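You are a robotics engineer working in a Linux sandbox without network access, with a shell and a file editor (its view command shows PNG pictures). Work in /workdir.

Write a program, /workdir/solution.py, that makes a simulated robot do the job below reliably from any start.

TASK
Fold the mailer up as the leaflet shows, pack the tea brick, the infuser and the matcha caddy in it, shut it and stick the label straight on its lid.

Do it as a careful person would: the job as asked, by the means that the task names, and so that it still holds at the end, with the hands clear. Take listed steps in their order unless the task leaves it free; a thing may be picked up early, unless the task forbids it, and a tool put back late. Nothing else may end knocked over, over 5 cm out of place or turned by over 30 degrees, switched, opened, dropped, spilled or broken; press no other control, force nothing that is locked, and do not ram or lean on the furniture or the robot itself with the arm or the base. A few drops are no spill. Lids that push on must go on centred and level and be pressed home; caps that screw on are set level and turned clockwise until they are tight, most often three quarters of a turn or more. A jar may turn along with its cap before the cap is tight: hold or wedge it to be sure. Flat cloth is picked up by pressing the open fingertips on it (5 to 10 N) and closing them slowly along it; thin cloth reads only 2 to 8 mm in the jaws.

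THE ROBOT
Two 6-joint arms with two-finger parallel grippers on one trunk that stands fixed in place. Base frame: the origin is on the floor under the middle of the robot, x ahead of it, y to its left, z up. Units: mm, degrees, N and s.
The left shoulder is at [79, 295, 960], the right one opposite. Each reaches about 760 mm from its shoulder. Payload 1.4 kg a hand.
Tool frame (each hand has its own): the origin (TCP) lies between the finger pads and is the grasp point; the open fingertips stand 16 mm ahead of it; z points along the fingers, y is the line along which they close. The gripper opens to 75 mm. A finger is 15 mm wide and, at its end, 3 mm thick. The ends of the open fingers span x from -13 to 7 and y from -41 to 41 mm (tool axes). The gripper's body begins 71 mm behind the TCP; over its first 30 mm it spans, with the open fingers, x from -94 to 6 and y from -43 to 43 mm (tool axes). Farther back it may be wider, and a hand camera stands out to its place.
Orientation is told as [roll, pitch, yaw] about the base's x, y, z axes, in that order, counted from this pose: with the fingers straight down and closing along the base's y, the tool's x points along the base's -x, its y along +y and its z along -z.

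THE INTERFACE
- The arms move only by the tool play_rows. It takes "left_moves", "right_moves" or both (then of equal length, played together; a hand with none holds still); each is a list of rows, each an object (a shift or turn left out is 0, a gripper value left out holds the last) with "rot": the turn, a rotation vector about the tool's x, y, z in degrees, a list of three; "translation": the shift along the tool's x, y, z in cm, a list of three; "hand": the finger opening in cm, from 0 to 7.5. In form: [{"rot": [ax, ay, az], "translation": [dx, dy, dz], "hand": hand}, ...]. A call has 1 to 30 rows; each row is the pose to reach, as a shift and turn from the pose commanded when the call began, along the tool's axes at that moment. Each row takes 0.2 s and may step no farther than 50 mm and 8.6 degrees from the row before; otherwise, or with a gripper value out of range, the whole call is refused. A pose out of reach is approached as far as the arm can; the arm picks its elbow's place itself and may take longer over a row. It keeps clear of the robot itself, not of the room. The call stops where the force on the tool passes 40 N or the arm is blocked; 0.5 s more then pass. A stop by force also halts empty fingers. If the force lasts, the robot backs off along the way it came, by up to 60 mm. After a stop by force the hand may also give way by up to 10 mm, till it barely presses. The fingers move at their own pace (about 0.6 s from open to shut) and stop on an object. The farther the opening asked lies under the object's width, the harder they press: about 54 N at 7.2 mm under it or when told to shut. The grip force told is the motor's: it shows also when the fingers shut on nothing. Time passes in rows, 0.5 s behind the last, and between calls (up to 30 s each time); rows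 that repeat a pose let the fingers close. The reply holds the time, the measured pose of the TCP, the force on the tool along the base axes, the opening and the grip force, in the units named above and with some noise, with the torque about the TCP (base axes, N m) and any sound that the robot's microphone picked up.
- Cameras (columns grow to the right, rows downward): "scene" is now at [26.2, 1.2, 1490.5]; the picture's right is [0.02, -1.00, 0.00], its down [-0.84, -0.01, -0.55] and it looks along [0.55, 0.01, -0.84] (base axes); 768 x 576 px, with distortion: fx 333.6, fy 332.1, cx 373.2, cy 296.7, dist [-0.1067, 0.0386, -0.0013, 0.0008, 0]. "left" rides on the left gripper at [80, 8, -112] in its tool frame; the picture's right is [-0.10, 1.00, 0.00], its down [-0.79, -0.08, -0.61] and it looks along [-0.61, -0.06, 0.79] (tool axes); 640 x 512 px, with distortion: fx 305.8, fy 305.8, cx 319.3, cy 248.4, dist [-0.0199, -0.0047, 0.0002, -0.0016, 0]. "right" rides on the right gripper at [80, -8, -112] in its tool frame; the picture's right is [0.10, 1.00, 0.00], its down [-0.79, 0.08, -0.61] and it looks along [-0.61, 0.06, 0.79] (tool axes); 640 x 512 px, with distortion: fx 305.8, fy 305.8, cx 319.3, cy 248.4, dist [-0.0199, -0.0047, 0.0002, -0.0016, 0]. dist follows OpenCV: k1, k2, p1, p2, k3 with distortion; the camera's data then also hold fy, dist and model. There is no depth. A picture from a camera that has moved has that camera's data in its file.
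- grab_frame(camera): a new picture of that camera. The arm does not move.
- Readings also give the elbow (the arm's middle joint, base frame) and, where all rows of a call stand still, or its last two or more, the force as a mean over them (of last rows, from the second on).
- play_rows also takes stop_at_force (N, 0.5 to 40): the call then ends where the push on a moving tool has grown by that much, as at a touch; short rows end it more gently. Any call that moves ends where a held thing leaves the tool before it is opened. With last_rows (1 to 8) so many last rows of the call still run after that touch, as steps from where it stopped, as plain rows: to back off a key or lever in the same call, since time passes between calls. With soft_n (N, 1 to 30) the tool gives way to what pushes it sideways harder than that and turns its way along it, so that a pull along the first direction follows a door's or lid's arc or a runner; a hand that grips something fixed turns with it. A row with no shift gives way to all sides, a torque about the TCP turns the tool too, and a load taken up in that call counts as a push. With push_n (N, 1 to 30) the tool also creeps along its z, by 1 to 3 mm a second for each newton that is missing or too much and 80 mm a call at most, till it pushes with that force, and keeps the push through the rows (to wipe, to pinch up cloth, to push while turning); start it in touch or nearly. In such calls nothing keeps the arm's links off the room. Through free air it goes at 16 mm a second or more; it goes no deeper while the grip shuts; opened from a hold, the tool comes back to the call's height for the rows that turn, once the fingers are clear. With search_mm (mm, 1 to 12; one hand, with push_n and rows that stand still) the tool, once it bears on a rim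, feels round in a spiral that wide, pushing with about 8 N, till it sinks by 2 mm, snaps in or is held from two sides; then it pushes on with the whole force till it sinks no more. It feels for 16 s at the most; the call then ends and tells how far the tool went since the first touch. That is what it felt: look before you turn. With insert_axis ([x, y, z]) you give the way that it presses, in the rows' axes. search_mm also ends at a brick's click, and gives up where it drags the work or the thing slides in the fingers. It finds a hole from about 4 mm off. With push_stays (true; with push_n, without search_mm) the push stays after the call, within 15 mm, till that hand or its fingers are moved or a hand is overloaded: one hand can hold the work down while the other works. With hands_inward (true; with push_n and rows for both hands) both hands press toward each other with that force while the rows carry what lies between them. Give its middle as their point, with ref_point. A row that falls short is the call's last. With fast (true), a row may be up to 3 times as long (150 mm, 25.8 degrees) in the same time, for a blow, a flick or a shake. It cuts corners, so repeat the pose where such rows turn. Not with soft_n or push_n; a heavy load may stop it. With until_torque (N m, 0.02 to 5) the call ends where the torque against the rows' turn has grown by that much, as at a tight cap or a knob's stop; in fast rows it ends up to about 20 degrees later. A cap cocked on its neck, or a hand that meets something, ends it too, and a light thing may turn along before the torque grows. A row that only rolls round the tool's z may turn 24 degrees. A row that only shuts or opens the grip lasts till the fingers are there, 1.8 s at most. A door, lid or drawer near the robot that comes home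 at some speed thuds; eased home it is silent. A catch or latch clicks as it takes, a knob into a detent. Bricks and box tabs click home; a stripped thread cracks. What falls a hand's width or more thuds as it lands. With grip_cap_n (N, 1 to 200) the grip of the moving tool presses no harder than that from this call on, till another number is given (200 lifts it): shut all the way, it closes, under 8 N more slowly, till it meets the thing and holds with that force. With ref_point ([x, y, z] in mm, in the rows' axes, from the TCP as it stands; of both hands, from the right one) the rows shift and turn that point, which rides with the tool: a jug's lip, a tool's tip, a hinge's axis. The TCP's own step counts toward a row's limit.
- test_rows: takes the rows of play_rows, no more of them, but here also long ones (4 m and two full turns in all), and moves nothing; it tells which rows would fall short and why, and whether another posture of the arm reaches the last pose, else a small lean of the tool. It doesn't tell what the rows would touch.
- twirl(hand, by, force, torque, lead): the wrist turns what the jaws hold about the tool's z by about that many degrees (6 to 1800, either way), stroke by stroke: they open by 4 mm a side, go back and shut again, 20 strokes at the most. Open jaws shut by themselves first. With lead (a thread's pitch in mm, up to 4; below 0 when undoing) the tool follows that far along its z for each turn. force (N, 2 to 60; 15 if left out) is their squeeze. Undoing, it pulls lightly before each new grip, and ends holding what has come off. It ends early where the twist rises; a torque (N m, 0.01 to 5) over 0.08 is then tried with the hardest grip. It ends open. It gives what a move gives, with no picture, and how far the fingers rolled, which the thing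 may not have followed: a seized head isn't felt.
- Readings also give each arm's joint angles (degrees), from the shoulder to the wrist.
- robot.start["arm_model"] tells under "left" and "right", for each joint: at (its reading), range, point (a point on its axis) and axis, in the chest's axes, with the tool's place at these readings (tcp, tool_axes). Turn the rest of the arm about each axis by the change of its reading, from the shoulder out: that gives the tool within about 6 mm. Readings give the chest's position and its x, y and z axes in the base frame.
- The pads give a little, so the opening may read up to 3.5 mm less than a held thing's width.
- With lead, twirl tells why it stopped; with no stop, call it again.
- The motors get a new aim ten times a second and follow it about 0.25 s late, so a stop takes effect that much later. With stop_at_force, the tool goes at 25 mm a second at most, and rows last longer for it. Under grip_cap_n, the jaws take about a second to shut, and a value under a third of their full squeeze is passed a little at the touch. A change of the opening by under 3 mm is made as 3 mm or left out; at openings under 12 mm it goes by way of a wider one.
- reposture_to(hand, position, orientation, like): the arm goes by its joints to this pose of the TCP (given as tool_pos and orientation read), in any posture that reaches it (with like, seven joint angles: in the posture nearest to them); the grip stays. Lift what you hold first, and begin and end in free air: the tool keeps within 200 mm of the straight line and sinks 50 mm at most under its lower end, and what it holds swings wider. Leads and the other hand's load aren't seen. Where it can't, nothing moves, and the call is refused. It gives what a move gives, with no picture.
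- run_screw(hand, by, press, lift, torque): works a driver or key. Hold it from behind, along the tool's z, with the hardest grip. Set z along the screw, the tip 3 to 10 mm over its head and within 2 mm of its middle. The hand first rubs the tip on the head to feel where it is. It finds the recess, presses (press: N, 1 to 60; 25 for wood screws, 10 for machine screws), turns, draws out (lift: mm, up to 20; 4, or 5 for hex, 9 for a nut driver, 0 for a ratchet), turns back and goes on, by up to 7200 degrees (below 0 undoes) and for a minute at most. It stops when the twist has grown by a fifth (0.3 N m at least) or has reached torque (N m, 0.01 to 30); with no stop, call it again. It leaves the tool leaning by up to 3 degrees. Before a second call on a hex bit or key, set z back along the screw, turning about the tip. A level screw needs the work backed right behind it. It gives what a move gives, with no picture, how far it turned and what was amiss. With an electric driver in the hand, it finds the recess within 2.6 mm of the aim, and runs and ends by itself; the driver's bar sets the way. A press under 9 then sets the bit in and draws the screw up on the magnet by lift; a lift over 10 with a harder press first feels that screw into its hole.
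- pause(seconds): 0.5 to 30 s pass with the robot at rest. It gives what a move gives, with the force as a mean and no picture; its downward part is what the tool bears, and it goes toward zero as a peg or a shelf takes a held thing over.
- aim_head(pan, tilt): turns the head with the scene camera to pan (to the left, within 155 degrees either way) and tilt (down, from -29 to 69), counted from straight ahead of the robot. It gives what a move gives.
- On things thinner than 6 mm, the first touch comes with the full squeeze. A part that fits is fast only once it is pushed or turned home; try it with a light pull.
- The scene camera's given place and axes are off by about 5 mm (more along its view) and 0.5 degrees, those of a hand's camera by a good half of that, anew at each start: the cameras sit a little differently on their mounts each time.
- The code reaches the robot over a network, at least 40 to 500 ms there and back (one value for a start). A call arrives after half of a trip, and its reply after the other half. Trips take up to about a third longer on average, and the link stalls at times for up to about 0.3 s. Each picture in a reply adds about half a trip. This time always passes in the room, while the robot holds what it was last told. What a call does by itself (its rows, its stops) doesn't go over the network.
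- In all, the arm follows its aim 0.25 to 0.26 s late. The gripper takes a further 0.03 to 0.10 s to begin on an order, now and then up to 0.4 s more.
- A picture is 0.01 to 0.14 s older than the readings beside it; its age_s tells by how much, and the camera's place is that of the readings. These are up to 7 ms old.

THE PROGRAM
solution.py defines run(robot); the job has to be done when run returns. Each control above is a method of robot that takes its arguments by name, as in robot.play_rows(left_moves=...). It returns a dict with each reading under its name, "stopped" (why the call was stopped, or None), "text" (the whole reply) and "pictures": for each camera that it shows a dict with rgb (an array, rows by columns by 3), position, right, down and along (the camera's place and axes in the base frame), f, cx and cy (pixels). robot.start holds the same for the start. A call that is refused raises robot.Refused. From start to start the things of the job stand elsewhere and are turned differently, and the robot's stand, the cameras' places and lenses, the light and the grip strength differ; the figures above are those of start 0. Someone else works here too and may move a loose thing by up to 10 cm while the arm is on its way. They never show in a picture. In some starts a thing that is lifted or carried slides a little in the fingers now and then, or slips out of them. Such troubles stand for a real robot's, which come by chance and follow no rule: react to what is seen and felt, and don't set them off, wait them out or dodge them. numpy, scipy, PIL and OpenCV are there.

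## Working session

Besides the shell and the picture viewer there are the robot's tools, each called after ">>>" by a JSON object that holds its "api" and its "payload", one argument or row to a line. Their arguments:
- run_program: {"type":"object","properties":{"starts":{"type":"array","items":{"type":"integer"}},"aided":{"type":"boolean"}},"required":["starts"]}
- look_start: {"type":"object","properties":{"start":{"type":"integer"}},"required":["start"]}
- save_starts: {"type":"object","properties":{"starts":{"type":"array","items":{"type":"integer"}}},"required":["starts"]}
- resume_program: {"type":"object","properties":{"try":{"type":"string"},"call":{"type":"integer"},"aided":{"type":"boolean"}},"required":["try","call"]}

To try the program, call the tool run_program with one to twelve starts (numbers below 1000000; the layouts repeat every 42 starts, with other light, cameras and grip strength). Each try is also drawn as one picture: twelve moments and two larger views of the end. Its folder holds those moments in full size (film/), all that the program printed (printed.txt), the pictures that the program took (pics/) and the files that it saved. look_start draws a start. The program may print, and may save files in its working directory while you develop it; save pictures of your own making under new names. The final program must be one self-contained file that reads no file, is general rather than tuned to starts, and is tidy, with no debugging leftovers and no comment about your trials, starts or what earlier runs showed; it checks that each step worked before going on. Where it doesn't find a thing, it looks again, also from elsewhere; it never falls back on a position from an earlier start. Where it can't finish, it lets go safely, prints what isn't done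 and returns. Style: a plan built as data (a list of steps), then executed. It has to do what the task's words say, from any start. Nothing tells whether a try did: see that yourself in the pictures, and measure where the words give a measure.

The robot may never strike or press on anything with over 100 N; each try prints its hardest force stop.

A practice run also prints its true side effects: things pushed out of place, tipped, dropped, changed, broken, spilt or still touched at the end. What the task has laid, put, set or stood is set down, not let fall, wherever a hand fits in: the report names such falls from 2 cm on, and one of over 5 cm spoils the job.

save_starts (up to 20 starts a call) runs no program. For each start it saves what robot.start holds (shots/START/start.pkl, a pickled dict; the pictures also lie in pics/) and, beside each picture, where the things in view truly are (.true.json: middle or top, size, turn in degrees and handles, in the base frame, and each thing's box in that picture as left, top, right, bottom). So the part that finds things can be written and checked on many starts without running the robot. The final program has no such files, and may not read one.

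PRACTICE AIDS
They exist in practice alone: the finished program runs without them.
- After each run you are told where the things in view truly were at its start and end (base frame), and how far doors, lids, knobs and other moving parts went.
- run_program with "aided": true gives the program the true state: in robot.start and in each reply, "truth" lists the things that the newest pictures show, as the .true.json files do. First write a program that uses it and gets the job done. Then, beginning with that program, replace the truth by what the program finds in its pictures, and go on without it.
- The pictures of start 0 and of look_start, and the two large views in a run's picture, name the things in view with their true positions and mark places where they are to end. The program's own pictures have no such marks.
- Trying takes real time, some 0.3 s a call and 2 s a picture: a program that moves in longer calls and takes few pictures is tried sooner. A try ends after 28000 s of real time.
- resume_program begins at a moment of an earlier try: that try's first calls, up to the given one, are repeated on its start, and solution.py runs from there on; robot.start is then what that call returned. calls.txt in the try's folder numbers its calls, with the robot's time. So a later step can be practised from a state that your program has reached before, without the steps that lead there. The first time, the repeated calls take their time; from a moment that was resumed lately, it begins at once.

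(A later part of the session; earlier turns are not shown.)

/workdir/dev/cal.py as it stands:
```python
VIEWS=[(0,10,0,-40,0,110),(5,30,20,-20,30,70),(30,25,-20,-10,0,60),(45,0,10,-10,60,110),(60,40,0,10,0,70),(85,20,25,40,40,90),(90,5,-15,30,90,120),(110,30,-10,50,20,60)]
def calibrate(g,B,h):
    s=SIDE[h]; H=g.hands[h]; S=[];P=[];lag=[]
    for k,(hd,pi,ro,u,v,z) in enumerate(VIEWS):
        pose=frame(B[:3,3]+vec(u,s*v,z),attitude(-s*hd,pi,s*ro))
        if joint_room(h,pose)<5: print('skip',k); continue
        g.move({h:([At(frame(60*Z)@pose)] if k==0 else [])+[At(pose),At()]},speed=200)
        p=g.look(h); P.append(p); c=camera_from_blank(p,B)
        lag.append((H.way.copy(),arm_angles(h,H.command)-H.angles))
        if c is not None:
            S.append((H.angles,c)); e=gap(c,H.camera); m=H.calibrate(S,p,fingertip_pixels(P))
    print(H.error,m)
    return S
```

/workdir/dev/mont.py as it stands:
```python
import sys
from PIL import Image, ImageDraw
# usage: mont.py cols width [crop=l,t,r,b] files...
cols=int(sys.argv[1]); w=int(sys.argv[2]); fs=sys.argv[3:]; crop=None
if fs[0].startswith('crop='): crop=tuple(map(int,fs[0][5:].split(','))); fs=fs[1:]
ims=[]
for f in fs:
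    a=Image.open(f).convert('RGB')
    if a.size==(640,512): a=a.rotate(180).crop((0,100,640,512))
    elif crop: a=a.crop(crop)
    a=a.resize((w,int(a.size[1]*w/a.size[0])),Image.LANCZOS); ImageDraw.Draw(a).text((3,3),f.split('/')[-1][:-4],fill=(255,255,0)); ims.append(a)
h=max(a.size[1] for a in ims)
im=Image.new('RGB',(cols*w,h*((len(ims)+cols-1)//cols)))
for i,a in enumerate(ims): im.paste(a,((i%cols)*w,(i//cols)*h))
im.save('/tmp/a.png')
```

```bash
cd /workdir && ls . src dev && wc -l src/* dev/*.py && cat src/aa_geom.py src/ab_card.py src/c_rig.py
```

```text
.:
__pycache__
dev
pics
runs
shots
solution.py
src
start0

dev:
all.py
base.py
cal.py
calfit.pkl
cam.py
dbg.py
e.py
fake.py
fit.py
kin.py
l
lay.py
lib0.py
mk.sh
model.py
mont.py
opt.py
room.py
s1.py
t1.py
t10.py
t11.py
t2.py
t3.py
t4.py
t5.py
t6.py
t7.py
t8.py
t9.py

src:
aa_geom.py
ab_card.py
b_camera.py
c_rig.py
e_job.py
  130 src/aa_geom.py
   45 src/ab_card.py
  153 src/b_camera.py
  185 src/c_rig.py
  267 src/e_job.py
    3 dev/all.py
  110 dev/base.py
   13 dev/cal.py
   25 dev/cam.py
   86 dev/dbg.py
    3 dev/e.py
   38 dev/fake.py
   49 dev/fit.py
   36 dev/kin.py
   19 dev/lay.py
   51 dev/lib0.py
   80 dev/model.py
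   15 dev/mont.py
   34 dev/opt.py
   16 dev/room.py
    7 dev/s1.py
   29 dev/t1.py
   10 dev/t10.py
    4 dev/t11.py
    8 dev/t2.py
   20 dev/t3.py
    9 dev/t4.py
   37 dev/t5.py
   48 dev/t6.py
   15 dev/t7.py
    7 dev/t8.py
   35 dev/t9.py
 1587 total
import copy
import re

import cv2
import numpy as np
from scipy import ndimage
from scipy.optimize import least_squares
from scipy.spatial import cKDTree
from scipy.spatial.transform import Rotation

# ---------------------------------------------------------------- geometry

HANDS = ("left", "right")
SIDE = {"left": 1, "right": -1}
OTHER = {"left": "right", "right": "left"}
X, Y, Z = np.eye(3)
FINGERS_DOWN = np.diag([-1.0, 1.0, -1.0])
TIP = 16.0
TABLE = 740.0
CARD = 2.8


def vec(*values):
    return np.array(values, float)


def unit(v):
    v = np.asarray(v, float)
    return v / np.linalg.norm(v, axis=-1, keepdims=True)


def sin(degrees):
    return np.sin(np.radians(degrees))


def cos(degrees):
    return np.cos(np.radians(degrees))


def atan(y, x):
    return np.degrees(np.arctan2(y, x))


def turn(rotvec):
    """The matrix of a rotation vector given in degrees."""
    return cv2.Rodrigues(np.radians(np.asarray(rotvec, float)))[0]


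def rotvec(matrix):
    return Rotation.from_matrix(matrix).as_rotvec(degrees=True)


def frame(position=(0, 0, 0), axes=None):
    pose = np.eye(4)
    pose[:3, 3] = position
    if axes is not None:
        pose[:3, :3] = axes
    return pose


def nudge(six):
    """The pose of a shift (mm) and a rotation vector (degrees)."""
    return frame(six[:3], turn(six[3:6]))


def inverse(pose):
    return frame(-pose[:3, :3].T @ pose[:3, 3], pose[:3, :3].T)


def carry(pose, points):
    return np.asarray(points, float) @ pose[:3, :3].T + pose[:3, 3]


def gap(pose, other):
    """Shift and turn that lead from the other pose to this one."""
    return np.r_[pose[:3, 3] - other[:3, 3], rotvec(pose[:3, :3] @ other[:3, :3].T)]


# ---------------------------------------------------------------- the arms

UPPER_ARM, FOREARM, ELBOW_CRANK, WRIST_LINK = 264.0, 252.24, 13.76, 74.0
WRIST_TO_TIP = vec(44.0, 0.0, 166.3 + TIP)
JOINT_LOW = vec(-140, -88, 22, -88, -88, -118)
JOINT_HIGH = vec(140, 118, 175, 88, 88, 118)


def arm_chain(hand, q):
    """Fingertip pose and the places of shoulder, elbow and wrist joints at the angles q."""
    swing = turn(Z * q[0])
    pitch = q[1] + q[2] - 90 + q[3]
    shoulder = vec(60, 300 * SIDE[hand], 960) + 20 * swing[:, 0]
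    elbow = shoulder + UPPER_ARM * swing @ vec(sin(q[1]), 0, cos(q[1]))
    lean = q[1] + q[2] - ELBOW_CRANK
    cuff = elbow + FOREARM * swing @ vec(sin(lean), 0, cos(lean))
    link = swing @ turn(Y * pitch)
    wrist = cuff + WRIST_LINK * link[:, 0]
    axes = link @ turn(Z * q[4]) @ turn(Y * 90) @ turn(Z * q[5])
    return frame(wrist + axes @ WRIST_TO_TIP, axes), [shoulder, elbow, cuff, wrist, wrist + 60 * link[:, 2]]


def arm_levers(hand, q):
    """How the fingertips move with each joint, in metres per radian."""
    pose, (shoulder, elbow, cuff, wrist, motor) = arm_chain(hand, q)
    across = turn(Z * q[0])[:, 1]
    axes = [Z, across, across, across, unit(motor - wrist), pose[:3, 2]]
    pivots = [vec(60, 300 * SIDE[hand], 0), shoulder, elbow, cuff, wrist, wrist]
    return np.cross(axes, pose[:3, 3] - pivots).T / 1000


def arm_angles(hand, pose):
    """The joint angles that put the fingertips at the pose."""
    axes = pose[:3, :3]
    wrist = pose[:3, 3] - axes @ WRIST_TO_TIP - vec(60, 300 * SIDE[hand], 960)
    swing = atan(wrist[1], wrist[0])
    local = turn(-Z * swing) @ axes
    pitch = atan(-local[2, 2], local[0, 2])
    splay = atan(local[1, 2], np.hypot(local[0, 2], local[2, 2]))
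    rest = (turn(Y * pitch) @ turn(Z * splay) @ turn(Y * 90)).T @ local
    out = np.hypot(wrist[0], wrist[1]) - 20 - WRIST_LINK * cos(pitch)
    up = wrist[2] + WRIST_LINK * sin(pitch)
    cosine = (out**2 + up**2 - UPPER_ARM**2 - FOREARM**2) / (2 * UPPER_ARM * FOREARM)
    bend = np.degrees(np.arccos(np.clip(cosine, -1, 1))) - 200 * max(cosine - 1, 0)
    lift = 90 - atan(up, out) - atan(FOREARM * sin(bend), UPPER_ARM + FOREARM * cos(bend))
    elbow = bend + ELBOW_CRANK
    return vec(swing, lift, elbow, pitch - lift - elbow + 90, splay, atan(rest[1, 0], rest[0, 0]))


def joint_room(hand, pose):
    q = arm_angles(hand, pose)
    return min((q - JOINT_LOW).min(), (JOINT_HIGH - q).min())


# ---------------------------------------------------------------- the mailer
# Its frame: u toward the lid, v to the left, z up from the table, origin under the middle of the base.


def both_sides(half):
    return half + [(u, -v) for u, v in half[::-1] if v]


def panel_table():
    """name: (parent, a point on the crease, the way out from the crease, outline), all on the flat blank."""
    table = {
        "base": (None, None, None, both_sides([(-55.5, 93.3), (55.5, 93.3)])),
        "front": ("base", (-55.5, 0), (-1, 0),
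                  both_sides([(-99.5, 0), (-101, 5.5), (-105, 9.3), (-110, 11), (-110, 90), (-55.5, 90)])),
        "back": ("base", (55.5, 0), (1, 0), both_sides([(55.5, 90), (110.4, 90)])),
        "lid": ("back", (110.4, 0), (1, 0), both_sides([(110.4, 82.6), (218, 82.6)])),
        "tuck": ("lid", (218, 0), (1, 0),
                 both_sides([(218, 77), (245, 77), (253.4, 75.3), (260.6, 70.6), (265.3, 63.4), (267, 55)]))}
    for side, s in SIDE.items():
        ear = [(59, 90), (59, 136), (62.5, 140), (92.7, 140), (106.5, 116.5), (108, 90)]
        for name, parent, crease, outline in (
                ("front ear", "front", 90, [(-u, v) for u, v in ear[::-1]]),
                ("back ear", "back", 90, ear),
                ("outer", "base", 93.3, [(-56.7, 93.3), (-56.7, 148.3), (56.7, 148.3), (56.7, 93.3)]),
                ("top", side + " outer", 148.3, [(-53.3, 148.3), (-53, 155.1), (53, 155.1), (53.3, 148.3)]),
                ("inner", side + " top", 155.1, [(-53, 155.1), (-50.5, 207), (50.5, 207), (53, 155.1)]),
                ("wing", "lid", 82.6, [(113.3, 82.6), (115, 91), (120, 99.5), (126, 106.3), (133, 111.7),
                                       (145, 119.5), (158.5, 127), (195, 127), (210, 82.6)])):
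            table[f"{side} {name}"] = (parent, (0, s * crease), (0, s), [(u, s * v) for u, v in outline[::s]])
    return table


PANELS = panel_table()


def panel_pose(name, folds):
    """Carries points of the flat blank to where the folds (name: degrees) put that panel."""
    parent, crease, way, _ = PANELS[name]
    if parent is None:
        return np.eye(4)
    pivot = vec(*crease, CARD / 2)
    axes = turn(vec(way[1], -way[0], 0) * folds.get(name, 0))
    return panel_pose(parent, folds) @ frame(pivot - axes @ pivot, axes)


# ---------------------------------------------------------------- moving the hands


class Trouble(Exception):
    """A step did not work."""


MID_ANGLES = vec(0, 38, 95, 38, 0, 0)
JOINT_STIFFNESS = vec(80, 80, 80, 10, 10, 10)
JOINT_LAG = vec(0.25, 0.85, 0.55, 0.45, 0.45, 0.35)
FINGER_ENDS = np.array([(5, 39.7, 0), (5, -39.7, 0)])
# Joint offsets, joint gains, place of the arm's foot, place of the camera, sag of the wrist.
ERROR_MEAN = np.r_[0, 1, -0.3, 1, 0, 0, -1, -0.3, -0.2, -0.33, -0.45, -0.13, 0, 0, 0, 0, -0.7, 0, np.zeros(6), 0, 0]
ERROR_SPREAD = np.r_[1, 1.5, 1.5, 3, 2, 2, 0.4, [0.25] * 5, 10, 5, 5, 0.6, 0.6, 0.3, [2] * 3, [0.25] * 3, 0.2, 0.2]


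class Hand:
    """One arm: what was commanded, what is read, and where its fingertips truly are."""

    def __init__(self, name, reply):
        self.name = name
        self.error = ERROR_MEAN.copy()
        self.mount = None
        self.lag, self.bias, self.way = JOINT_LAG.copy(), np.zeros(6), np.zeros(6)
        self.take(reply)
        self.grip = self.opening
        self.start_from_reading()

    def take(self, reply):
        axes = Rotation.from_euler("xyz", reply[self.name + "_orientation"], degrees=True).as_matrix() @ FINGERS_DOWN
        self.reading = frame(vec(*reply[self.name + "_tool_pos"]) + TIP * axes[:, 2], axes)
        self.angles = arm_angles(self.name, self.reading)
        self.opening = reply[self.name + "_opening"]
        self.force = vec(*reply[self.name + "_ft_force"])

    def start_from_reading(self):
        self.command, self.aim = self.reading, self.angles
        self.way, self.push = np.zeros(6), np.zeros(3)

    def joint_error(self, q, error):
        middle = MID_ANGLES - 38 * SIDE[self.name] * np.eye(6)[0]
        pitch = q[1] + q[2] + q[3] - 90
        sag = vec(0, 0, 0, error[24] * cos(pitch), error[25] * sin(pitch) * sin(q[4]), 0)
        return error[:6] + error[6:12] * (q - middle) / 50 + sag

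    def foot_error(self, error):
        foot = frame(vec(60, 300 * SIDE[self.name], 920))
        return foot @ nudge(error[12:18]) @ inverse(foot)

    def true_pose(self, q, error=None):
        error = self.error if error is None else error
        return self.foot_error(error) @ arm_chain(self.name, q + self.joint_error(q, error))[0]

    def angles_for(self, pose):
        wanted = arm_angles(self.name, inverse(self.foot_error(self.error)) @ pose)
        q = wanted
        for _ in range(2):
            q = wanted - self.joint_error(q, self.error)
        return q

    @property
    def pose(self):
        return self.true_pose(self.angles)

    @property
    def goal(self):
        return self.true_pose(self.aim)

    @property
    def camera(self):
        return self.pose @ self.mount @ nudge(self.error[18:24])

    def calibrate(self, sightings, picture, tips):
        """Fits the arm's errors to (joint angles, true camera pose) pairs; returns the typical misfit in mm."""
        def misfit(x):
            error = ERROR_MEAN + x * ERROR_SPREAD
            mount = self.mount @ nudge(error[18:24])
            poses = [gap(camera @ inverse(mount), self.true_pose(q, error)) / np.repeat([0.6, 0.15], 3)
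                     for q, camera in sightings]
            ends = picture.placed(mount).project(FINGER_ENDS)
            return np.r_[np.ravel(poses), np.ravel(ends[ends[:, 0].argsort()] - tips) / 0.4, x]

        first = least_squares(misfit, np.zeros(len(ERROR_MEAN)))
        result = least_squares(misfit, first.x, loss="soft_l1", f_scale=2)
        self.error = ERROR_MEAN + result.x * ERROR_SPREAD
        return 0.6 * np.linalg.norm(result.fun[:6 * len(sightings)].reshape(-1, 6)[:, :3], axis=1)


def between(start, end, share):
    step = gap(end, start) * share
    return frame(start[:3, 3] + step[:3], turn(step[3:]) @ start[:3, :3])


class At:
    """A waypoint: fingertip pose, finger opening and the force to exert. What is left out stays as it was."""

    def __init__(self, pose=None, grip=None, push=None, speed=None, rows=1):
        self.pose, self.grip, self.speed, self.rows = pose, grip, speed, rows
        self.push = None if push is None else np.zeros(3) + push

    def after(self, last):
        fields = zip((self.pose, self.grip, self.push), (last.pose, last.grip, last.push))
        return At(*(old if new is None else new for new, old in fields), self.speed, self.rows)

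    def rows_from(self, last, speed):
        shift, twist = np.linalg.norm(gap(self.pose, last.pose).reshape(2, 3), axis=1)
        change = np.linalg.norm(self.push - last.push)
        return int(np.ceil(max(shift / (0.2 * (self.speed or speed)), twist / 7, change / 4, self.rows)))

    def toward(self, end, share):
        return At(between(self.pose, end.pose, share), end.grip, self.push + share * (end.push - self.push))


class Rig:
    """Moves the fingertips along true poses, leading each joint by what its friction holds back."""

    def __init__(self, robot):
        self.robot = robot
        self.reply = robot.start if "left_tool_pos" in robot.start else robot.pause(seconds=0.5)
        self.hands = {name: Hand(name, self.reply) for name in HANDS}
        self.heard = ""

    def take(self, reply):
        self.reply = reply
        self.heard += reply["text"]
        for hand in self.hands.values():
            hand.take(reply)

    def move(self, paths, speed=150, **options):
        """Paths list waypoints for each hand; the hands go through them in step."""
        rows = {name: [] for name in paths}
        now = {name: At(self.hands[name].goal, self.hands[name].grip, self.hands[name].push) for name in paths}
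        for index in range(max(map(len, paths.values()))):
            then = {name: (path[index] if index < len(path) else At()).after(now[name]) for name, path in paths.items()}
            count = max(then[name].rows_from(now[name], speed) for name in paths)
            for name in paths:
                rows[name] += [now[name].toward(then[name], (k + 1) / count) for k in range(count)]
            now = then
        for first in range(0, len(rows[name]), 30):
            self.play({name: some[first:first + 30] for name, some in rows.items()}, options)

    def play(self, rows, options):
        moves, states = {}, {}
        for name, some in rows.items():
            hand = self.hands[name]
            origin = inverse(hand.command @ frame(-TIP * Z))
            aim, way, command = hand.aim, hand.way, hand.command
            moves[name + "_moves"] = []
            for at in some:
                q = hand.angles_for(at.pose)
                way = np.clip(way + (q - aim) / 0.15, -1, 1)
                aim = q
                strain = np.degrees(arm_levers(name, q).T @ at.push / JOINT_STIFFNESS)
                strain /= max(1, np.abs(strain).max() / 13.5)
                if (q < JOINT_LOW - 3).any() or (q > JOINT_HIGH + 3).any():
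                    raise Trouble(f"the {name} hand cannot reach {at.pose[:3, 3].round()}")
                led = arm_chain(name, np.clip(q + hand.bias + hand.lag * way + strain, JOINT_LOW, JOINT_HIGH - 1))[0]
                size = (np.linalg.norm(gap(led, command).reshape(2, 3), axis=1) / (47, 8.5)).max()
                command = led if size <= 1 else between(command, led, 1 / size)
                row = origin @ command @ frame(-TIP * Z)
                moves[name + "_moves"].append({"translation": (row[:3, 3] / 10).tolist(),
                                               "rot": rotvec(row[:3, :3]).tolist(), "hand": float(at.grip) / 10})
            states[name] = (aim, way, command, at.grip, at.push)
        self.take(self.robot.play_rows(**moves, **options))
        for name, state in states.items():
            hand = self.hands[name]
            hand.aim, hand.way, hand.command, hand.grip, hand.push = state
        short = re.findall(r"short by ([\d.]+) mm", self.reply["text"])
        if self.reply["stopped"]:
            for name in rows:
                self.hands[name].start_from_reading()
            raise Trouble(self.reply["stopped"])
        if max(map(float, short), default=0) > 12:
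            raise Trouble("a pose is out of reach")

    def look(self, camera):
        picture = Picture(self.robot.grab_frame(camera=camera)["pictures"][camera])
        if camera in HANDS:
            hand = self.hands[camera]
            if hand.mount is None:
                hand.mount = inverse(hand.reading) @ picture.pose
            return picture.placed(hand.camera)
        return picture
```

```bash
cd /workdir && cat src/e_job.py dev/dbg.py dev/e.py dev/mk.sh dev/l
```

```text
# ---------------------------------------------------------------- working on the mailer

MIRROR = np.diag([1.0, -1.0, 1.0, 1.0])


def lean(back, out, spin):
    """Axes of the left hand: it leans toward the lid and to the left; spin turns its camera from the front to the left."""
    return turn((-out, back, 0)) @ turn(-Z * spin) @ FINGERS_DOWN


def to(point, axes, finger=0, **more):
    """A waypoint in the mailer's frame; the tip of a finger that far along the closing line goes to the point."""
    return At(frame(point, axes) @ frame((-2, -finger, 0)), **more)


class Job:
    def __init__(self, rig):
        self.rig = rig
        self.hands = rig.hands
        self.box = frame((400, 0, TABLE))
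        self.folds = {}

    def placed(self, hand, at):
        """Paths are written for the left hand; the right hand takes their mirror image."""
        mirror = np.eye(4) if hand == "left" else MIRROR
        at = copy.copy(at)
        if at.pose is not None:
            at.pose = self.box @ mirror @ at.pose @ mirror
        if at.push is not None:
            at.push = (self.box @ mirror)[:3, :3] @ at.push
        return at

    def move(self, hand, path, other=None, **options):
        paths = {hand: path, OTHER[hand]: other} if other else {hand: path}
        self.rig.move({name: [self.placed(name, at) for at in some] for name, some in paths.items()}, **options)

    def braced(self, hand, path, **options):
        """The other hand, which holds the mailer down, takes up the level part of the push."""
        down = self.hands[OTHER[hand]].push * Z
        self.move(hand, path, [At() if at.push is None else At(push=down + at.push * (-0.7, 0.7, 0)) for at in path], **options)

    def steer(self, hand, path, speed=50):
        """Pushes along a path, learning from each lag what force the card takes."""
        arm, extra, last = self.hands[hand], np.zeros(3), path[0].push
        to_box = self.placed(hand, At(push=0)) and (self.box @ (np.eye(4) if hand == "left" else MIRROR))[:3, :3].T
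        for at in path:
            extra, last = Rotation.align_vectors([at.push], [last])[0].apply(extra), at.push
            for _ in range(3):
                self.braced(hand, [At(at.pose, at.grip, at.push + extra)], speed=speed)
                lag, levers = gap(arm.goal, arm.pose)[:3], arm_levers(hand, arm.angles)
                more = 0.7 * np.linalg.solve(1000 * levers / JOINT_STIFFNESS @ levers.T + np.eye(3), lag)
                self.note('steer', (to_box @ lag).round(), (at.push + extra))
                extra += to_box @ more * min(1, 2.5 / np.linalg.norm(more))
                if np.linalg.norm(lag) < 6:
                    break

    def park(self):
        self.rig.move({hand: [At(frame((380, s * max(300, 290 + s * self.box[1, 3]), 890), lean(-25, s * 10, s * 20)))]
                       for hand, s in SIDE.items()}, speed=220)

    def hold(self, hand, point=(0, 55), axes=lean(0, 35, 90), grip=55, force=22):
        self.move(hand, [to((point[0] - 45, max(point[1], 170), 110), axes, grip=grip, speed=220),
                         to((point[0] - 12, point[1] + 15, 70), axes), to((*point, 12), axes),
                         to((*point, CARD), axes, speed=25), At(push=-force * Z)])

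    def let_go(self, hand):
        self.move(hand, [At(push=0, rows=4), self.shifted(hand, (-12, 15, 70)), self.shifted(hand, (-45, 100, 110))])

    def shifted(self, hand, shift, **more):
        mirror = np.eye(4) if hand == "left" else MIRROR
        return At(frame(shift) @ mirror @ inverse(self.box) @ self.hands[hand].goal @ mirror, **more)

    def drag(self, target, spot=(0, 115)):
        """Both hands press on the card and slide it."""
        axes = lean(-15, 25, 45)
        down = [to((*spot, 70), axes, grip=0, speed=220), to((*spot, 12), axes), to((*spot, CARD), axes, speed=25),
                At(push=-7 * Z)]
        self.move("left", down, down)
        paths = {}
        for hand in HANDS:
            start = self.hands[hand].goal
            stops = [between(self.box, target, share) @ inverse(self.box) @ start for share in (0.5, 1)]
            way = unit(stops[1][:3, 3] - start[:3, 3] + 1e-6)
            paths[hand] = [At(frame(stop[:3, 3], start[:3, :3]), push=4 * way - 7 * Z, rows=4) for stop in stops]
            paths[hand] += [At(rows=2), At(push=0, rows=6), At(frame(50 * Z) @ paths[hand][-1].pose, speed=120)]
        self.rig.move(paths, speed=60)
        self.box = target
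        self.locate()

    def press(self, hand, force):
        """Sets the downward push by what the arm feels."""
        arm = self.hands[hand]
        self.rig.move({hand: [At(push=arm.push - Z * np.clip(force - np.linalg.norm(arm.force), -6, 10), rows=2)]})

    def bear(self, hand, way, travel):
        """Pushes harder and harder till the fingers have gone that far, then lets the crease settle."""
        arm, way = self.hands[hand], self.placed(hand, At(push=way)).push
        start = arm.pose
        for _ in range(12):
            self.rig.move({hand: [At(push=arm.push + 2 * way)]})
            if gap(arm.pose, start)[:3] @ way > travel or np.linalg.norm(arm.force) > 31:
                break
        self.note('bear', arm.push, arm.force, gap(arm.pose, start)[:3] @ way)
        self.rig.move({hand: [At(push=arm.push - 4 * way), At(rows=22)]})

    def prise(self, hand, edge, way, axes, roll=38):
        """One finger presses on the card while the other, squeezing against a flap's edge, is rolled upward."""
        way = vec(*way, 0)
        rest, sign = vec(*edge, CARD) - 70 * way, -np.sign(axes[:, 1] @ way)

        def rolled(angle, opening, **more):
            return to(rest, turn(np.cross(way, Z) * (angle - 1.5)) @ axes, sign * opening / 2, **more)

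        start = rolled(0, 75, speed=20)
        self.move(hand, [At(frame(70 * Z) @ start.pose, 75, speed=220), At(frame(10 * Z) @ start.pose), start,
                         At(push=-17 * Z)])
        self.peek('down', ())
        self.press(hand, 28)
        self.peek('pressed', ())
        self.move(hand, [rolled(0, 69, grip=40, rows=6), rolled(3, 69, rows=3)], grip_cap_n=10)
        self.peek('pinched', ())
        width = self.hands[hand].opening
        self.move(hand, [rolled(22, width - 2, rows=10), rolled(roll, width - 8, rows=6)], grip_cap_n=14)
        self.peek('prise')
        self.move(hand, [At(grip=75, rows=3)], grip_cap_n=200)
        self.let_go(hand)

    def lift_lid(self):
        def wing(back, bend, out=0, tilt=0, **more):
            pose = inverse(panel_pose("front", {"front": tilt})) @ panel_pose("left wing", {"back": back, "left wing": bend})
            along = -vec(sin(10), cos(10), 0)
            return At(pose @ frame(vec(172, 100, CARD / 2) - out * along, np.column_stack([np.cross(-Z, along), -Z, along])), **more)

        axes = lean(-18, 15, 90)
        self.hold("right", (-88, 50), axes, grip=0, force=10)
        at = wing(0, 25, tilt=11).pose
        self.move("left", [At(frame((-10, 50, 30)) @ at, 50, speed=220), At(frame((-5, 45, 3)) @ at), At(at, speed=60), At(grip=0, rows=6)])
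        self.peek('pinch')
        self.move("right", [At(push=0, rows=3), to((-88, 50, 35), axes), to((-35, 55, 35), axes),
                            to((-35, 55, CARD), axes, speed=40), At(push=-16 * Z)])
        self.peek('held')
        self.move("left", [wing(25, 22), wing(50, 14), wing(75, 6), wing(100, 0)], speed=80)
        self.peek('up')
        self.move("left", [wing(75, 6), wing(55, 12), At(grip=50, rows=3), wing(55, 12, out=60)], speed=100)
        self.let_go("right")

    def crease_back(self):
        def arc(angle, out, force, v=55, radius=125, **more):
            return to((55.5 + radius * cos(angle), v, radius * sin(angle)), lean(0, out, 0),
                      push=force * vec(-sin(angle), 0, cos(angle)), **more)

        self.hold("right", (-12, 138), lean(-22, 30, 0), grip=0, force=18)
        self.move("left", [arc(25, 55, 0, v=170, grip=0), arc(25, 55, 0, v=100)])
        self.move("left", [arc(55, 57, 1, 75), arc(88, 55, 1), arc(112, 50, 1, radius=110), arc(130, 42, 2, radius=60),
                           arc(140, 35, 4, radius=38), At(rows=2)], speed=100)
        self.bear("left", vec(-0.45, 0, -0.9), 17)
        self.peek('shut', ('left',))
        self.move("left", [arc(160, 35, 3, radius=45), arc(120, 50, 0, radius=70), arc(70, 55, 0, 75, 90), arc(65, 50, 0, v=170)])
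        self.let_go("right")

    def crease_front(self):
        def arc(angle, radius, back, force, **more):
            return to((-55.5 - radius * cos(angle), 34, 1.4 + radius * sin(angle)), lean(back, 30 + angle / 14, 90), -17.5,
                      push=force * vec(sin(angle + 10), 0, cos(angle + 10)), **more)

        self.hold("right", (32, 32), lean(-3, 30, 90), grip=0, force=21)
        self.move("left", [arc(40, 90, -30, 0, grip=35, speed=220), arc(6, 66, -35, 0), arc(3, 56, -35, 0, speed=40)])
        self.peek('before', ('left',))
        self.move("left", [arc(6, 42, -35, 1)], speed=40)
        self.steer("left", [arc(angle, 43, -35, 5) for angle in (40, 65, 85, 105, 125, 143)])
        self.bear("left", vec(0.45, 0, -0.9), 10)
        self.peek('borne', ('left',))
        self.braced("left", [arc(130, 44, -35, 1), arc(100, 44, -33, 0), arc(70, 50, -30, 0), arc(80, 110, -25, 0)], speed=100)
        self.let_go("right")

    def clamp(self, hand):
        """Pinches the front wall, sets it upright and presses it on the table."""
        def wall(angle, v, z, **more):
            at = to((-55.5, v, z), lean(0, 30, 90), **more)
            at.pose = panel_pose("front", {"front": angle - 90}) @ at.pose
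            return at

        angle = min(self.folds["front"], 86)
        self.move(hand, [wall(angle - 8, 150, 110, grip=45, speed=220), wall(angle, 55, 75), wall(angle, 35, 22, speed=80),
                         At(grip=0, rows=5), wall(89, 35, 22, push=-12 * Z, rows=5)])

    def unclamp(self, hand):
        self.move(hand, [At(push=0, rows=4), At(grip=40, rows=3), self.shifted(hand, (0, 25, 60)), self.shifted(hand, (-20, 110, 100))])

    def carry_to(self, hand, target):
        """Slides the mailer, by its clamped front wall."""
        there = target @ inverse(self.box) @ self.hands[hand].goal
        self.rig.move({hand: [At(push=0), At(frame(9 * Z) @ self.hands[hand].goal), At(frame(9 * Z) @ there), At(there, rows=2),
                              At(push=-12 * Z)]}, speed=80)
        self.box = target
        self.sight()

    def crease_back_ear(self, hand):
        def arc(angle, radius, z, axes, force=1.3, **more):
            return to((55.5 - radius * sin(angle), 90 + radius * cos(angle), z), lean(*axes),
                      push=force * vec(-cos(angle), -sin(angle), 0), **more)

        self.move(hand, [arc(-10, 110, 80, (-5, 48, 0), 0, grip=0, speed=220), arc(-37, 75, 30, (-5, 48, 0), 0, speed=150),
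                         arc(-58, 51, 18, (-5, 48, 0), 0), arc(-30, 38, 18, (-8, 50, 0)), arc(0, 37, 18, (-22, 54, -2)),
                         arc(30, 38, 17, (-36, 48, -12)), arc(60, 39, 16, (-43, 42, -16)), arc(90, 40, 14, (-48, 24, -12)),
                         arc(120, 40, 12, (-49, 11, -5)), arc(143, 39, 10, (-52, 5, -6)), At(rows=20)], speed=60)
        self.peek('ear', (hand,))
        self.move(hand, [arc(110, 42, 14, (-49, 12, -5), 0), arc(95, 62, 30, (-46, 20, -5), 0), arc(85, 75, 80, (-38, 25, 10), 0)], speed=80)

    def crease_front_ear(self, hand):
        def arc(angle, radius, z, back, opening, force=1.3, **more):
            return to((radius * sin(angle) - 55.5, 90 + radius * cos(angle), z), lean(back, 40, 90), opening / 2, grip=opening,
                      push=force * vec(cos(angle), -sin(angle), 0), **more)

        self.move(hand, [arc(-45, 55, 80, -12, 20, 0, speed=150), arc(-55, 46, 20, -12, 20, 0, speed=150), arc(0, 38, 20, -12, 30), arc(45, 38, 20, -10, 55),
                         arc(85, 38, 20, -6, 55), arc(120, 38, 22, -3, 48), arc(135, 38, 22, 0, 36)], speed=60)
        self.move(hand, [to((-46.5, 57, 22), lean(0, 40, 90), grip=21, push=0, rows=3), At(rows=20)])
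        self.peek('ear', (hand,))
        self.move(hand, [to((-40, 57, 24), lean(0, 40, 90), grip=45), to((-45, 70, 80), lean(-10, 35, 90))], speed=80)

    def roll_side(self, hand):
        def arc(outer, inner, out, opening, force, u=-10):
            pose = panel_pose("left inner", {"left outer": outer, "left top": min(90, 0.8 * inner), "left inner": max(inner - 90, 0.2 * inner)})
            return to(carry(pose, (u, 195, 0)), lean(0, out, 0) @ turn(Y * -28), -opening / 2, grip=opening, push=force * pose[:3, 2])

        axes, holder = lean(0, 48, 0) @ turn(Y * -28), OTHER[hand]
        down = self.shifted(holder, (0, 0, 0))
        self.move(hand, [to((-20, 200, 90), axes, grip=0, speed=220), to((-20, 232, 45), axes)])
        self.move(hand, [At(), to((-20, 226, 20), axes)], [At(push=0), self.shifted(holder, (0, 0, 42), speed=100)])
        self.peek('lifted', (hand,))
        self.move(hand, [to((-20, 199, 16), axes), arc(8, 8, 48, 0, 0.5, -20), At()], [At(), down, At(push=-12 * Z)], speed=60)
        self.peek('under', (hand,))
        self.move(hand, [arc(*row) for row in ((25, 15, 48, 0, 1, -17), (50, 18, 48, 0, 1, -13), (85, 20, 35, 40, 1.5), (90, 40, 20, 70, 2.5), (90, 70, 15, 70, 2.5), (90, 95, 10, 60, 2.5),
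                                               (90, 120, 5, 52, 2.5), (90, 145, 3, 38, 2), (90, 157, 0, 31, 1.5))], speed=60)
        self.peek('rolled', (hand,))
        self.move(hand, [At(grip=0, rows=6)])

    def seat_tabs(self, hand):
        axes = lean(0, 0, 0) @ turn(Y * -28)
        self.move(hand, [At(grip=8, rows=3)])
        tab(self, 'loose', hand)
        self.move(hand, [to((-6, 88, 14), axes, push=-12 * Z, rows=8), At(rows=4)])
        tab(self, 'slid', hand)
        self.move(hand, [to((-8, 89, 16), axes, push=0)])
        return "click" in self.rig.heard

    def side(self, hand, target):
        holder = OTHER[hand]
        self.clamp(holder)
        self.carry_to(holder, target)
        self.crease_back_ear(hand)
        self.crease_front_ear(hand)
        self.rig.heard = ""
        self.roll_side(hand)
        if not self.seat_tabs(hand):
            raise Trouble("no click")
        axes = lean(0, 0, 0) @ turn(Y * -28)
        self.move(hand, [At(grip=30)])
        self.move(hand, [to((-15, 89, 72), axes), At(grip=0, rows=2)])
        tab(self, 'free', hand)
        self.move(hand, [to((-5, 88, 58), axes, speed=40), At(push=-14 * Z), At(rows=3)])
        tab(self, 'pressed', hand)
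        self.move(hand, [At(push=0), to((-15, 100, 90), axes)])
        tab(self, 'done', hand)
        self.unclamp(holder)

import time,pickle,os,sys,traceback
np.set_printoptions(precision=1,suppress=True,linewidth=170)
class Spy:
    """dev wrapper: counts calls, keeps the truth, prints odd lines"""
    def __init__(s,robot,n=0):
        s._r=robot; s.start=robot.start; s.Refused=robot.Refused; s.n=n; s.T={t['name']:t for t in robot.start.get('truth',[])}; s.t0=time.time(); s.all=dict(s.T)
    def __getattr__(s,name):
        def f(**k):
            r=getattr(s._r,name)(**k); s.n+=1
            if name=='grab_frame':
                s.T={t['name']:t for t in r.get('truth',[])}; s.all.update(s.T)
            else:
                extra=[l for l in r['text'].split('\n') if not l.startswith(('t:','left_','right_','chest','head','left joints','right joints'))]
                if extra: print('   NOTE',s.n,extra)
            return r
        return f
    def say(s,tag=''):
        T=s.T; ab=lambda k:''.join(w[0] for w in k.split()[1:])
        print(f'  [{s.n}] {tag}',' '.join(f"{ab(k)}={t['now']:.0f}" for k,t in T.items() if 'now' in t and abs(t['now'])>1),(T['mailer']['centre'],T['mailer']['yaw'],T['mailer']['tilt']) if 'mailer' in T else '')
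    def box(s):
        m=s.all['mailer']; return frame(vec(*m['centre'][:2],TABLE),turn(Z*(m['yaw']+90)))
def show(g,h,B=np.eye(4),tag=''):
    H=g.hands[h]; I=inverse(B); print(f"  {tag} {h[0]} aim{(I@H.goal)[:3,3]} at{(I@H.pose)[:3,3]} F{I[:3,:3]@H.force} g{H.opening}")
def save(g,tag='',**more):
    pickle.dump(dict(n=g.robot.n,hands={h:H.__dict__ for h,H in g.hands.items()},all=g.robot.all,**more),open(f'state_{g.robot.n}.pkl','wb'))
    if tag is not None: print('SAVED',g.robot.n,tag,f"t={g.reply['t']:.0f} real={time.time()-g.robot.t0:.0f}")
def begin(robot):
    import base64
    robot=Spy(robot); g=Rig(robot); S={}
    if STATE:
        S=pickle.loads(base64.b64decode(STATE)); robot.n+=S['n']; robot.all={**S['all'],**robot.T}
        for h in HANDS: g.hands[h].__dict__.update(S['hands'][h])
        g.take(g.reply)
    return robot,g,S
def ang(g,*names,cams=('scene',)):
    T={}
    for c in cams:
        g.look(c); T.update(g.robot.T)
        if all('mailer '+n in T for n in names): break
    return ','.join(f"{T['mailer '+n]['now']:.1f}" if 'mailer '+n in T else '?' for n in names)
NAMES={'front':'front wall','back':'back wall','lid':'lid','tuck':'tuck flap',**{f'{s} {a}':f'{s} {b}' for s in HANDS for a,b in (('front ear','front ear'),('back ear','back ear'),('outer','outer wall'),('top','wall top'),('inner','inner wall'),('wing','lid wing'))}}
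def folds_now(g,cams=('scene',),tag=None):
    T={}
    for c in cams: g.look(c); T.update(g.robot.T)
    A=g.robot.all; m=A['mailer']; I=inverse(g.robot.box())
    def put(n,v):
        if 'mailer '+n not in T: T['mailer '+n]=A['mailer '+n]=dict(now=v)
    for h,s in SIDE.items():
        for w,k in (('back',1),('front',-1)):
            t=T.get(f'mailer {h} {w} ear')
            if t: a=I[:3,:3]@t['axis']*s; put(w+' wall',(atan(k*a[2],a[0])+60)%360-60)
        t=T.get(f'mailer {h} lid wing')
        if t:
            a=I[:3,:3]@t['axis']*s; p=carry(I,t['pivot'])-53*a; put('back wall',atan(p[2]-1.4,p[0]-55.5)); put('lid',(atan(a[2],a[0])+60)%360-60-T['mailer back wall']['now'])
    f={k:A['mailer '+n]['now'] for k,n in NAMES.items() if 'mailer '+n in A}
    if tag is not None: print(g.robot.n,tag,' '.join(f"{''.join(w[0] for w in k.split())}={v:.0f}" for k,v in f.items() if abs(v)>2.5 and 'mailer '+NAMES[k] in T),(*map(round,m['centre']),round(m['yaw']+90),m['tilt']) if 'mailer' in T else '')
    return f
def attitude(heading, pitch=0, roll=0):
    return turn(Z * heading) @ turn(-Y * pitch) @ turn(X * roll) @ FINGERS_DOWN
def _locate(s):
    s.park(); s.folds=folds_now(s.rig,tag='locate'); s.box=s.rig.robot.box()
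Job.locate=_locate
def peek(s,tag='',cams=('scene','left','right')):
    I=inverse(s.box); g=s.rig
    print('   ',' '.join(f"{h[0]}{(I@H.pose)[:3,3].round()}d{(I[:3,:3]@gap(H.pose,H.goal)[:3]).round()}F{(I[:3,:3]@H.force).round()}g{H.opening}" for h,H in g.hands.items()).replace('. ',' ').replace('.]',']').replace('  ',' '))
    folds_now(g,cams,tag); keep(s,None)
Job.peek=peek
def start(robot):
    robot,g,S=begin(robot); j=Job(g); j.__dict__.update(S.get('job',{}))
    if 'job' not in S and 'mailer' in robot.all: j.box=robot.box()
    sys.stdout=open('log.txt','w',1)
    return j
def keep(j,tag=''): save(j.rig,tag,job={k:v for k,v in j.__dict__.items() if k not in('rig','hands')})
def run(robot):
    j=start(robot)
    try: go(j)
    except BaseException: print(''.join(traceback.format_exception(*sys.exc_info(),limit=-3)))
Job.note=lambda s,*a:print('     ',*a)
def tab(j,tag,h='left'):
    f=folds_now(j.rig,(h,)); H=j.hands[h]; keep(j,None); I=inverse(j.box)
    print(j.rig.robot.n,tag,[round(float(f[k]),1) for k in ('front','back',h+' outer',h+' top',h+' inner')],'tab',carry(panel_pose(h+' inner',f),(0,211*SIDE[h],1.4))[1:],'hand',(I@H.pose)[:3,3],I[:3,:3]@H.force,H.opening,j.rig.reply[h+'_gripper_force'])
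def _sight(s):
    s.folds=folds_now(s.rig,('left','right'),tag='sight'); s.box=s.rig.robot.box()
Job.sight=_sight
def spot(x,y,yaw): return frame((x,y,TABLE),turn(Z*yaw))
def go(j):
    j.side('left',spot(400,-35,2)); j.locate(); keep(j,'left')
    j.side('right',spot(400,60,-2)); j.locate(); keep(j,'right'); j.peek()
cd /workdir; (cat src/*.py; if [ -n "$1" ]; then echo "STATE='$(base64 -w0 runs/$1/state_$2.pkl)'"; else echo "STATE=None"; fi; cat dev/dbg.py dev/cal.py dev/e.py) > solution.py; python3 -m py_compile solution.py
#!/bin/sh
cd /workdir; n=$(ls runs | tail -1 | cut -d_ -f1); for d in runs/${n}_*; do echo "== $d"; cat $d/log.txt | tail -${1:-200}; done
```

```bash
cd /workdir && ls runs/053_start1 runs/053_start1/pics | tail -40; cat runs/053_start1/printed.txt | tail; cat shots/1/pics/*scene.true.json | head -c 5000; du -sh runs
```

```text
183_left.json
183_left.png
186_left.json
186_left.png
188_left.json
188_left.png
191_scene.json
191_scene.png
194_left.json
194_left.png
195_right.json
195_right.png
199_right.json
199_right.png
204_right.json
204_right.png
208_right.json
208_right.png
210_right.json
210_right.png
213_right.json
213_right.png
216_right.json
216_right.png
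218_right.json
218_right.png
222_right.json
222_right.png
224_right.json
224_right.png
226_right.json
226_right.png
230_scene.json
230_scene.png
231_scene.json
231_scene.png
232_left.json
232_left.png
233_right.json
233_right.png
{"time_s": 0.0, "things": [{"name": "mailer", "centre": [392.0, -33.0, 741.0], "size": [186.0, 111.0, 3.0], "yaw": -89.0, "tilt": 0, "foot_top_z": [740.0, 743.0], "box": [364, 310, 455, 363]}, {"name": "tea brick", "centre": [466.0, 345.0, 755.0], "size": [76.0, 46.0, 19.0], "yaw": -75.0, "tilt": 0, "foot_top_z": [746.0, 765.0], "box": [225, 277, 262, 303]}, {"name": "mailer inside", "top": [396.0, -33.0, 743.0], "size": [142.0, 84.0], "yaw": -89.0}, {"name": "infuser", "centre": [546.0, 365.0, 757.0], "size": [44.0, 44.0, 23.0], "yaw": -79.0, "tilt": 0, "foot_top_z": [746.0, 769.0], "box": [233, 250, 254, 269]}, {"name": "matcha caddy", "centre": [386.0, 338.0, 757.0], "size": [55.0, 55.0, 22.0], "yaw": -79.0, "tilt": 0, "foot_top_z": [746.0, 768.0], "box": [223, 308, 251, 334]}, {"name": "label", "centre": [458.0, -340.0, 815.0], "size": [58.0, 86.0, 0.0], "yaw": -92.0, "tilt": 0, "foot_top_z": [814.0, 816.0], "box": [547, 283, 579, 322]}, {"name": "label feeder", "centre": [498.0, -341.0, 777.0], "size": [120.0, 118.0, 75.0], "yaw": -92.0, "tilt": 0, "foot_top_z": [740.0, 815.0], "box": [519, 262, 591, 326]}, {"name": "mailer right inner wall", "centre": [396.0, -215.0, 741.0], "handles": [[396.0, -235.0, 741.0]], "moves": "turns", "axis": [-1.0, -0.02, 0.0], "pivot": [395.0, -188.0, 741.0], "now": 0.0, "shut_open": [90.0, 0.0], "box": [481, 317, 512, 363]}, {"name": "mailer right wall top", "centre": [395.0, -185.0, 741.0], "moves": "turns", "axis": [-1.0, -0.02, 0.0], "pivot": [395.0, -182.0, 741.0], "now": 0.0, "shut_open": [90.0, 0.0], "box":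 [478, 317, 486, 363]}, {"name": "order tray", "centre": [470.0, 349.0, 744.0], "size": [150.0, 260.0, 9.0], "yaw": -79.0, "tilt": 0, "foot_top_z": [740.0, 749.0], "box": [204, 243, 278, 346]}, {"name": "mailer right front ear", "centre": [313.0, -149.0, 741.0], "handles": [[317.0, -168.0, 741.0]], "moves": "turns", "axis": [-1.0, -0.02, 0.0], "pivot": [310.0, -125.0, 741.0], "now": -0.0, "shut_open": [90.0, 0.0], "box": [454, 364, 480, 387]}, {"name": "mailer right outer wall", "centre": [395.0, -154.0, 741.0], "moves": "turns", "axis": [-1.0, -0.02, 0.0], "pivot": [394.0, -127.0, 741.0], "now": -0.0, "shut_open": [90.0, 0.0], "box": [453, 314, 483, 365]}, {"name": "mailer right back ear", "centre": [476.0, -146.0, 741.0], "handles": [[473.0, -165.0, 741.0]], "moves": "turns", "axis": [-1.0, -0.02, 0.0], "pivot": [478.0, -121.0, 741.0], "now": 0.0, "shut_open": [90.0, 0.0], "box": [451, 294, 474, 315]}, {"name": "mailer front wall", "centre": [309.0, -35.0, 741.0], "moves": "turns", "axis": [-0.02, 1.0, 0.0], "pivot": [336.0, -35.0, 741.0], "now": 0.0, "shut_open": [90.0, 0.0], "box": [363, 357, 455, 389]}]}670M	runs
```

```bash
cd /workdir && python3 dev/mont.py 2 760 runs/053_start1/pics/231_scene.png runs/053_start1/pics/232_left.png runs/053_start1/pics/233_right.png runs/053_start1/pics/226_right.png; ls runs/053_start1 runs/053_start1/film
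```

```text
runs/053_start1:
calls.txt
film
film.png
log.txt
pics
printed.txt
solution.py
state_123.pkl
state_127.pkl
state_131.pkl
state_133.pkl
state_135.pkl
state_138.pkl
state_140.pkl
state_144.pkl
state_146.pkl
state_148.pkl
state_151.pkl
state_158.pkl
state_162.pkl
state_166.pkl
state_168.pkl
state_170.pkl
state_173.pkl
state_175.pkl
state_179.pkl
state_181.pkl
state_183.pkl
state_186.pkl
state_189.pkl

runs/053_start1/film:
00_190s.png
01_190s.png
02_213s.png
03_226s.png
04_242s.png
05_257s.png
06_284s.png
07_302s.png
08_318s.png
09_338s.png
10_341s.png
11_341s.png
```

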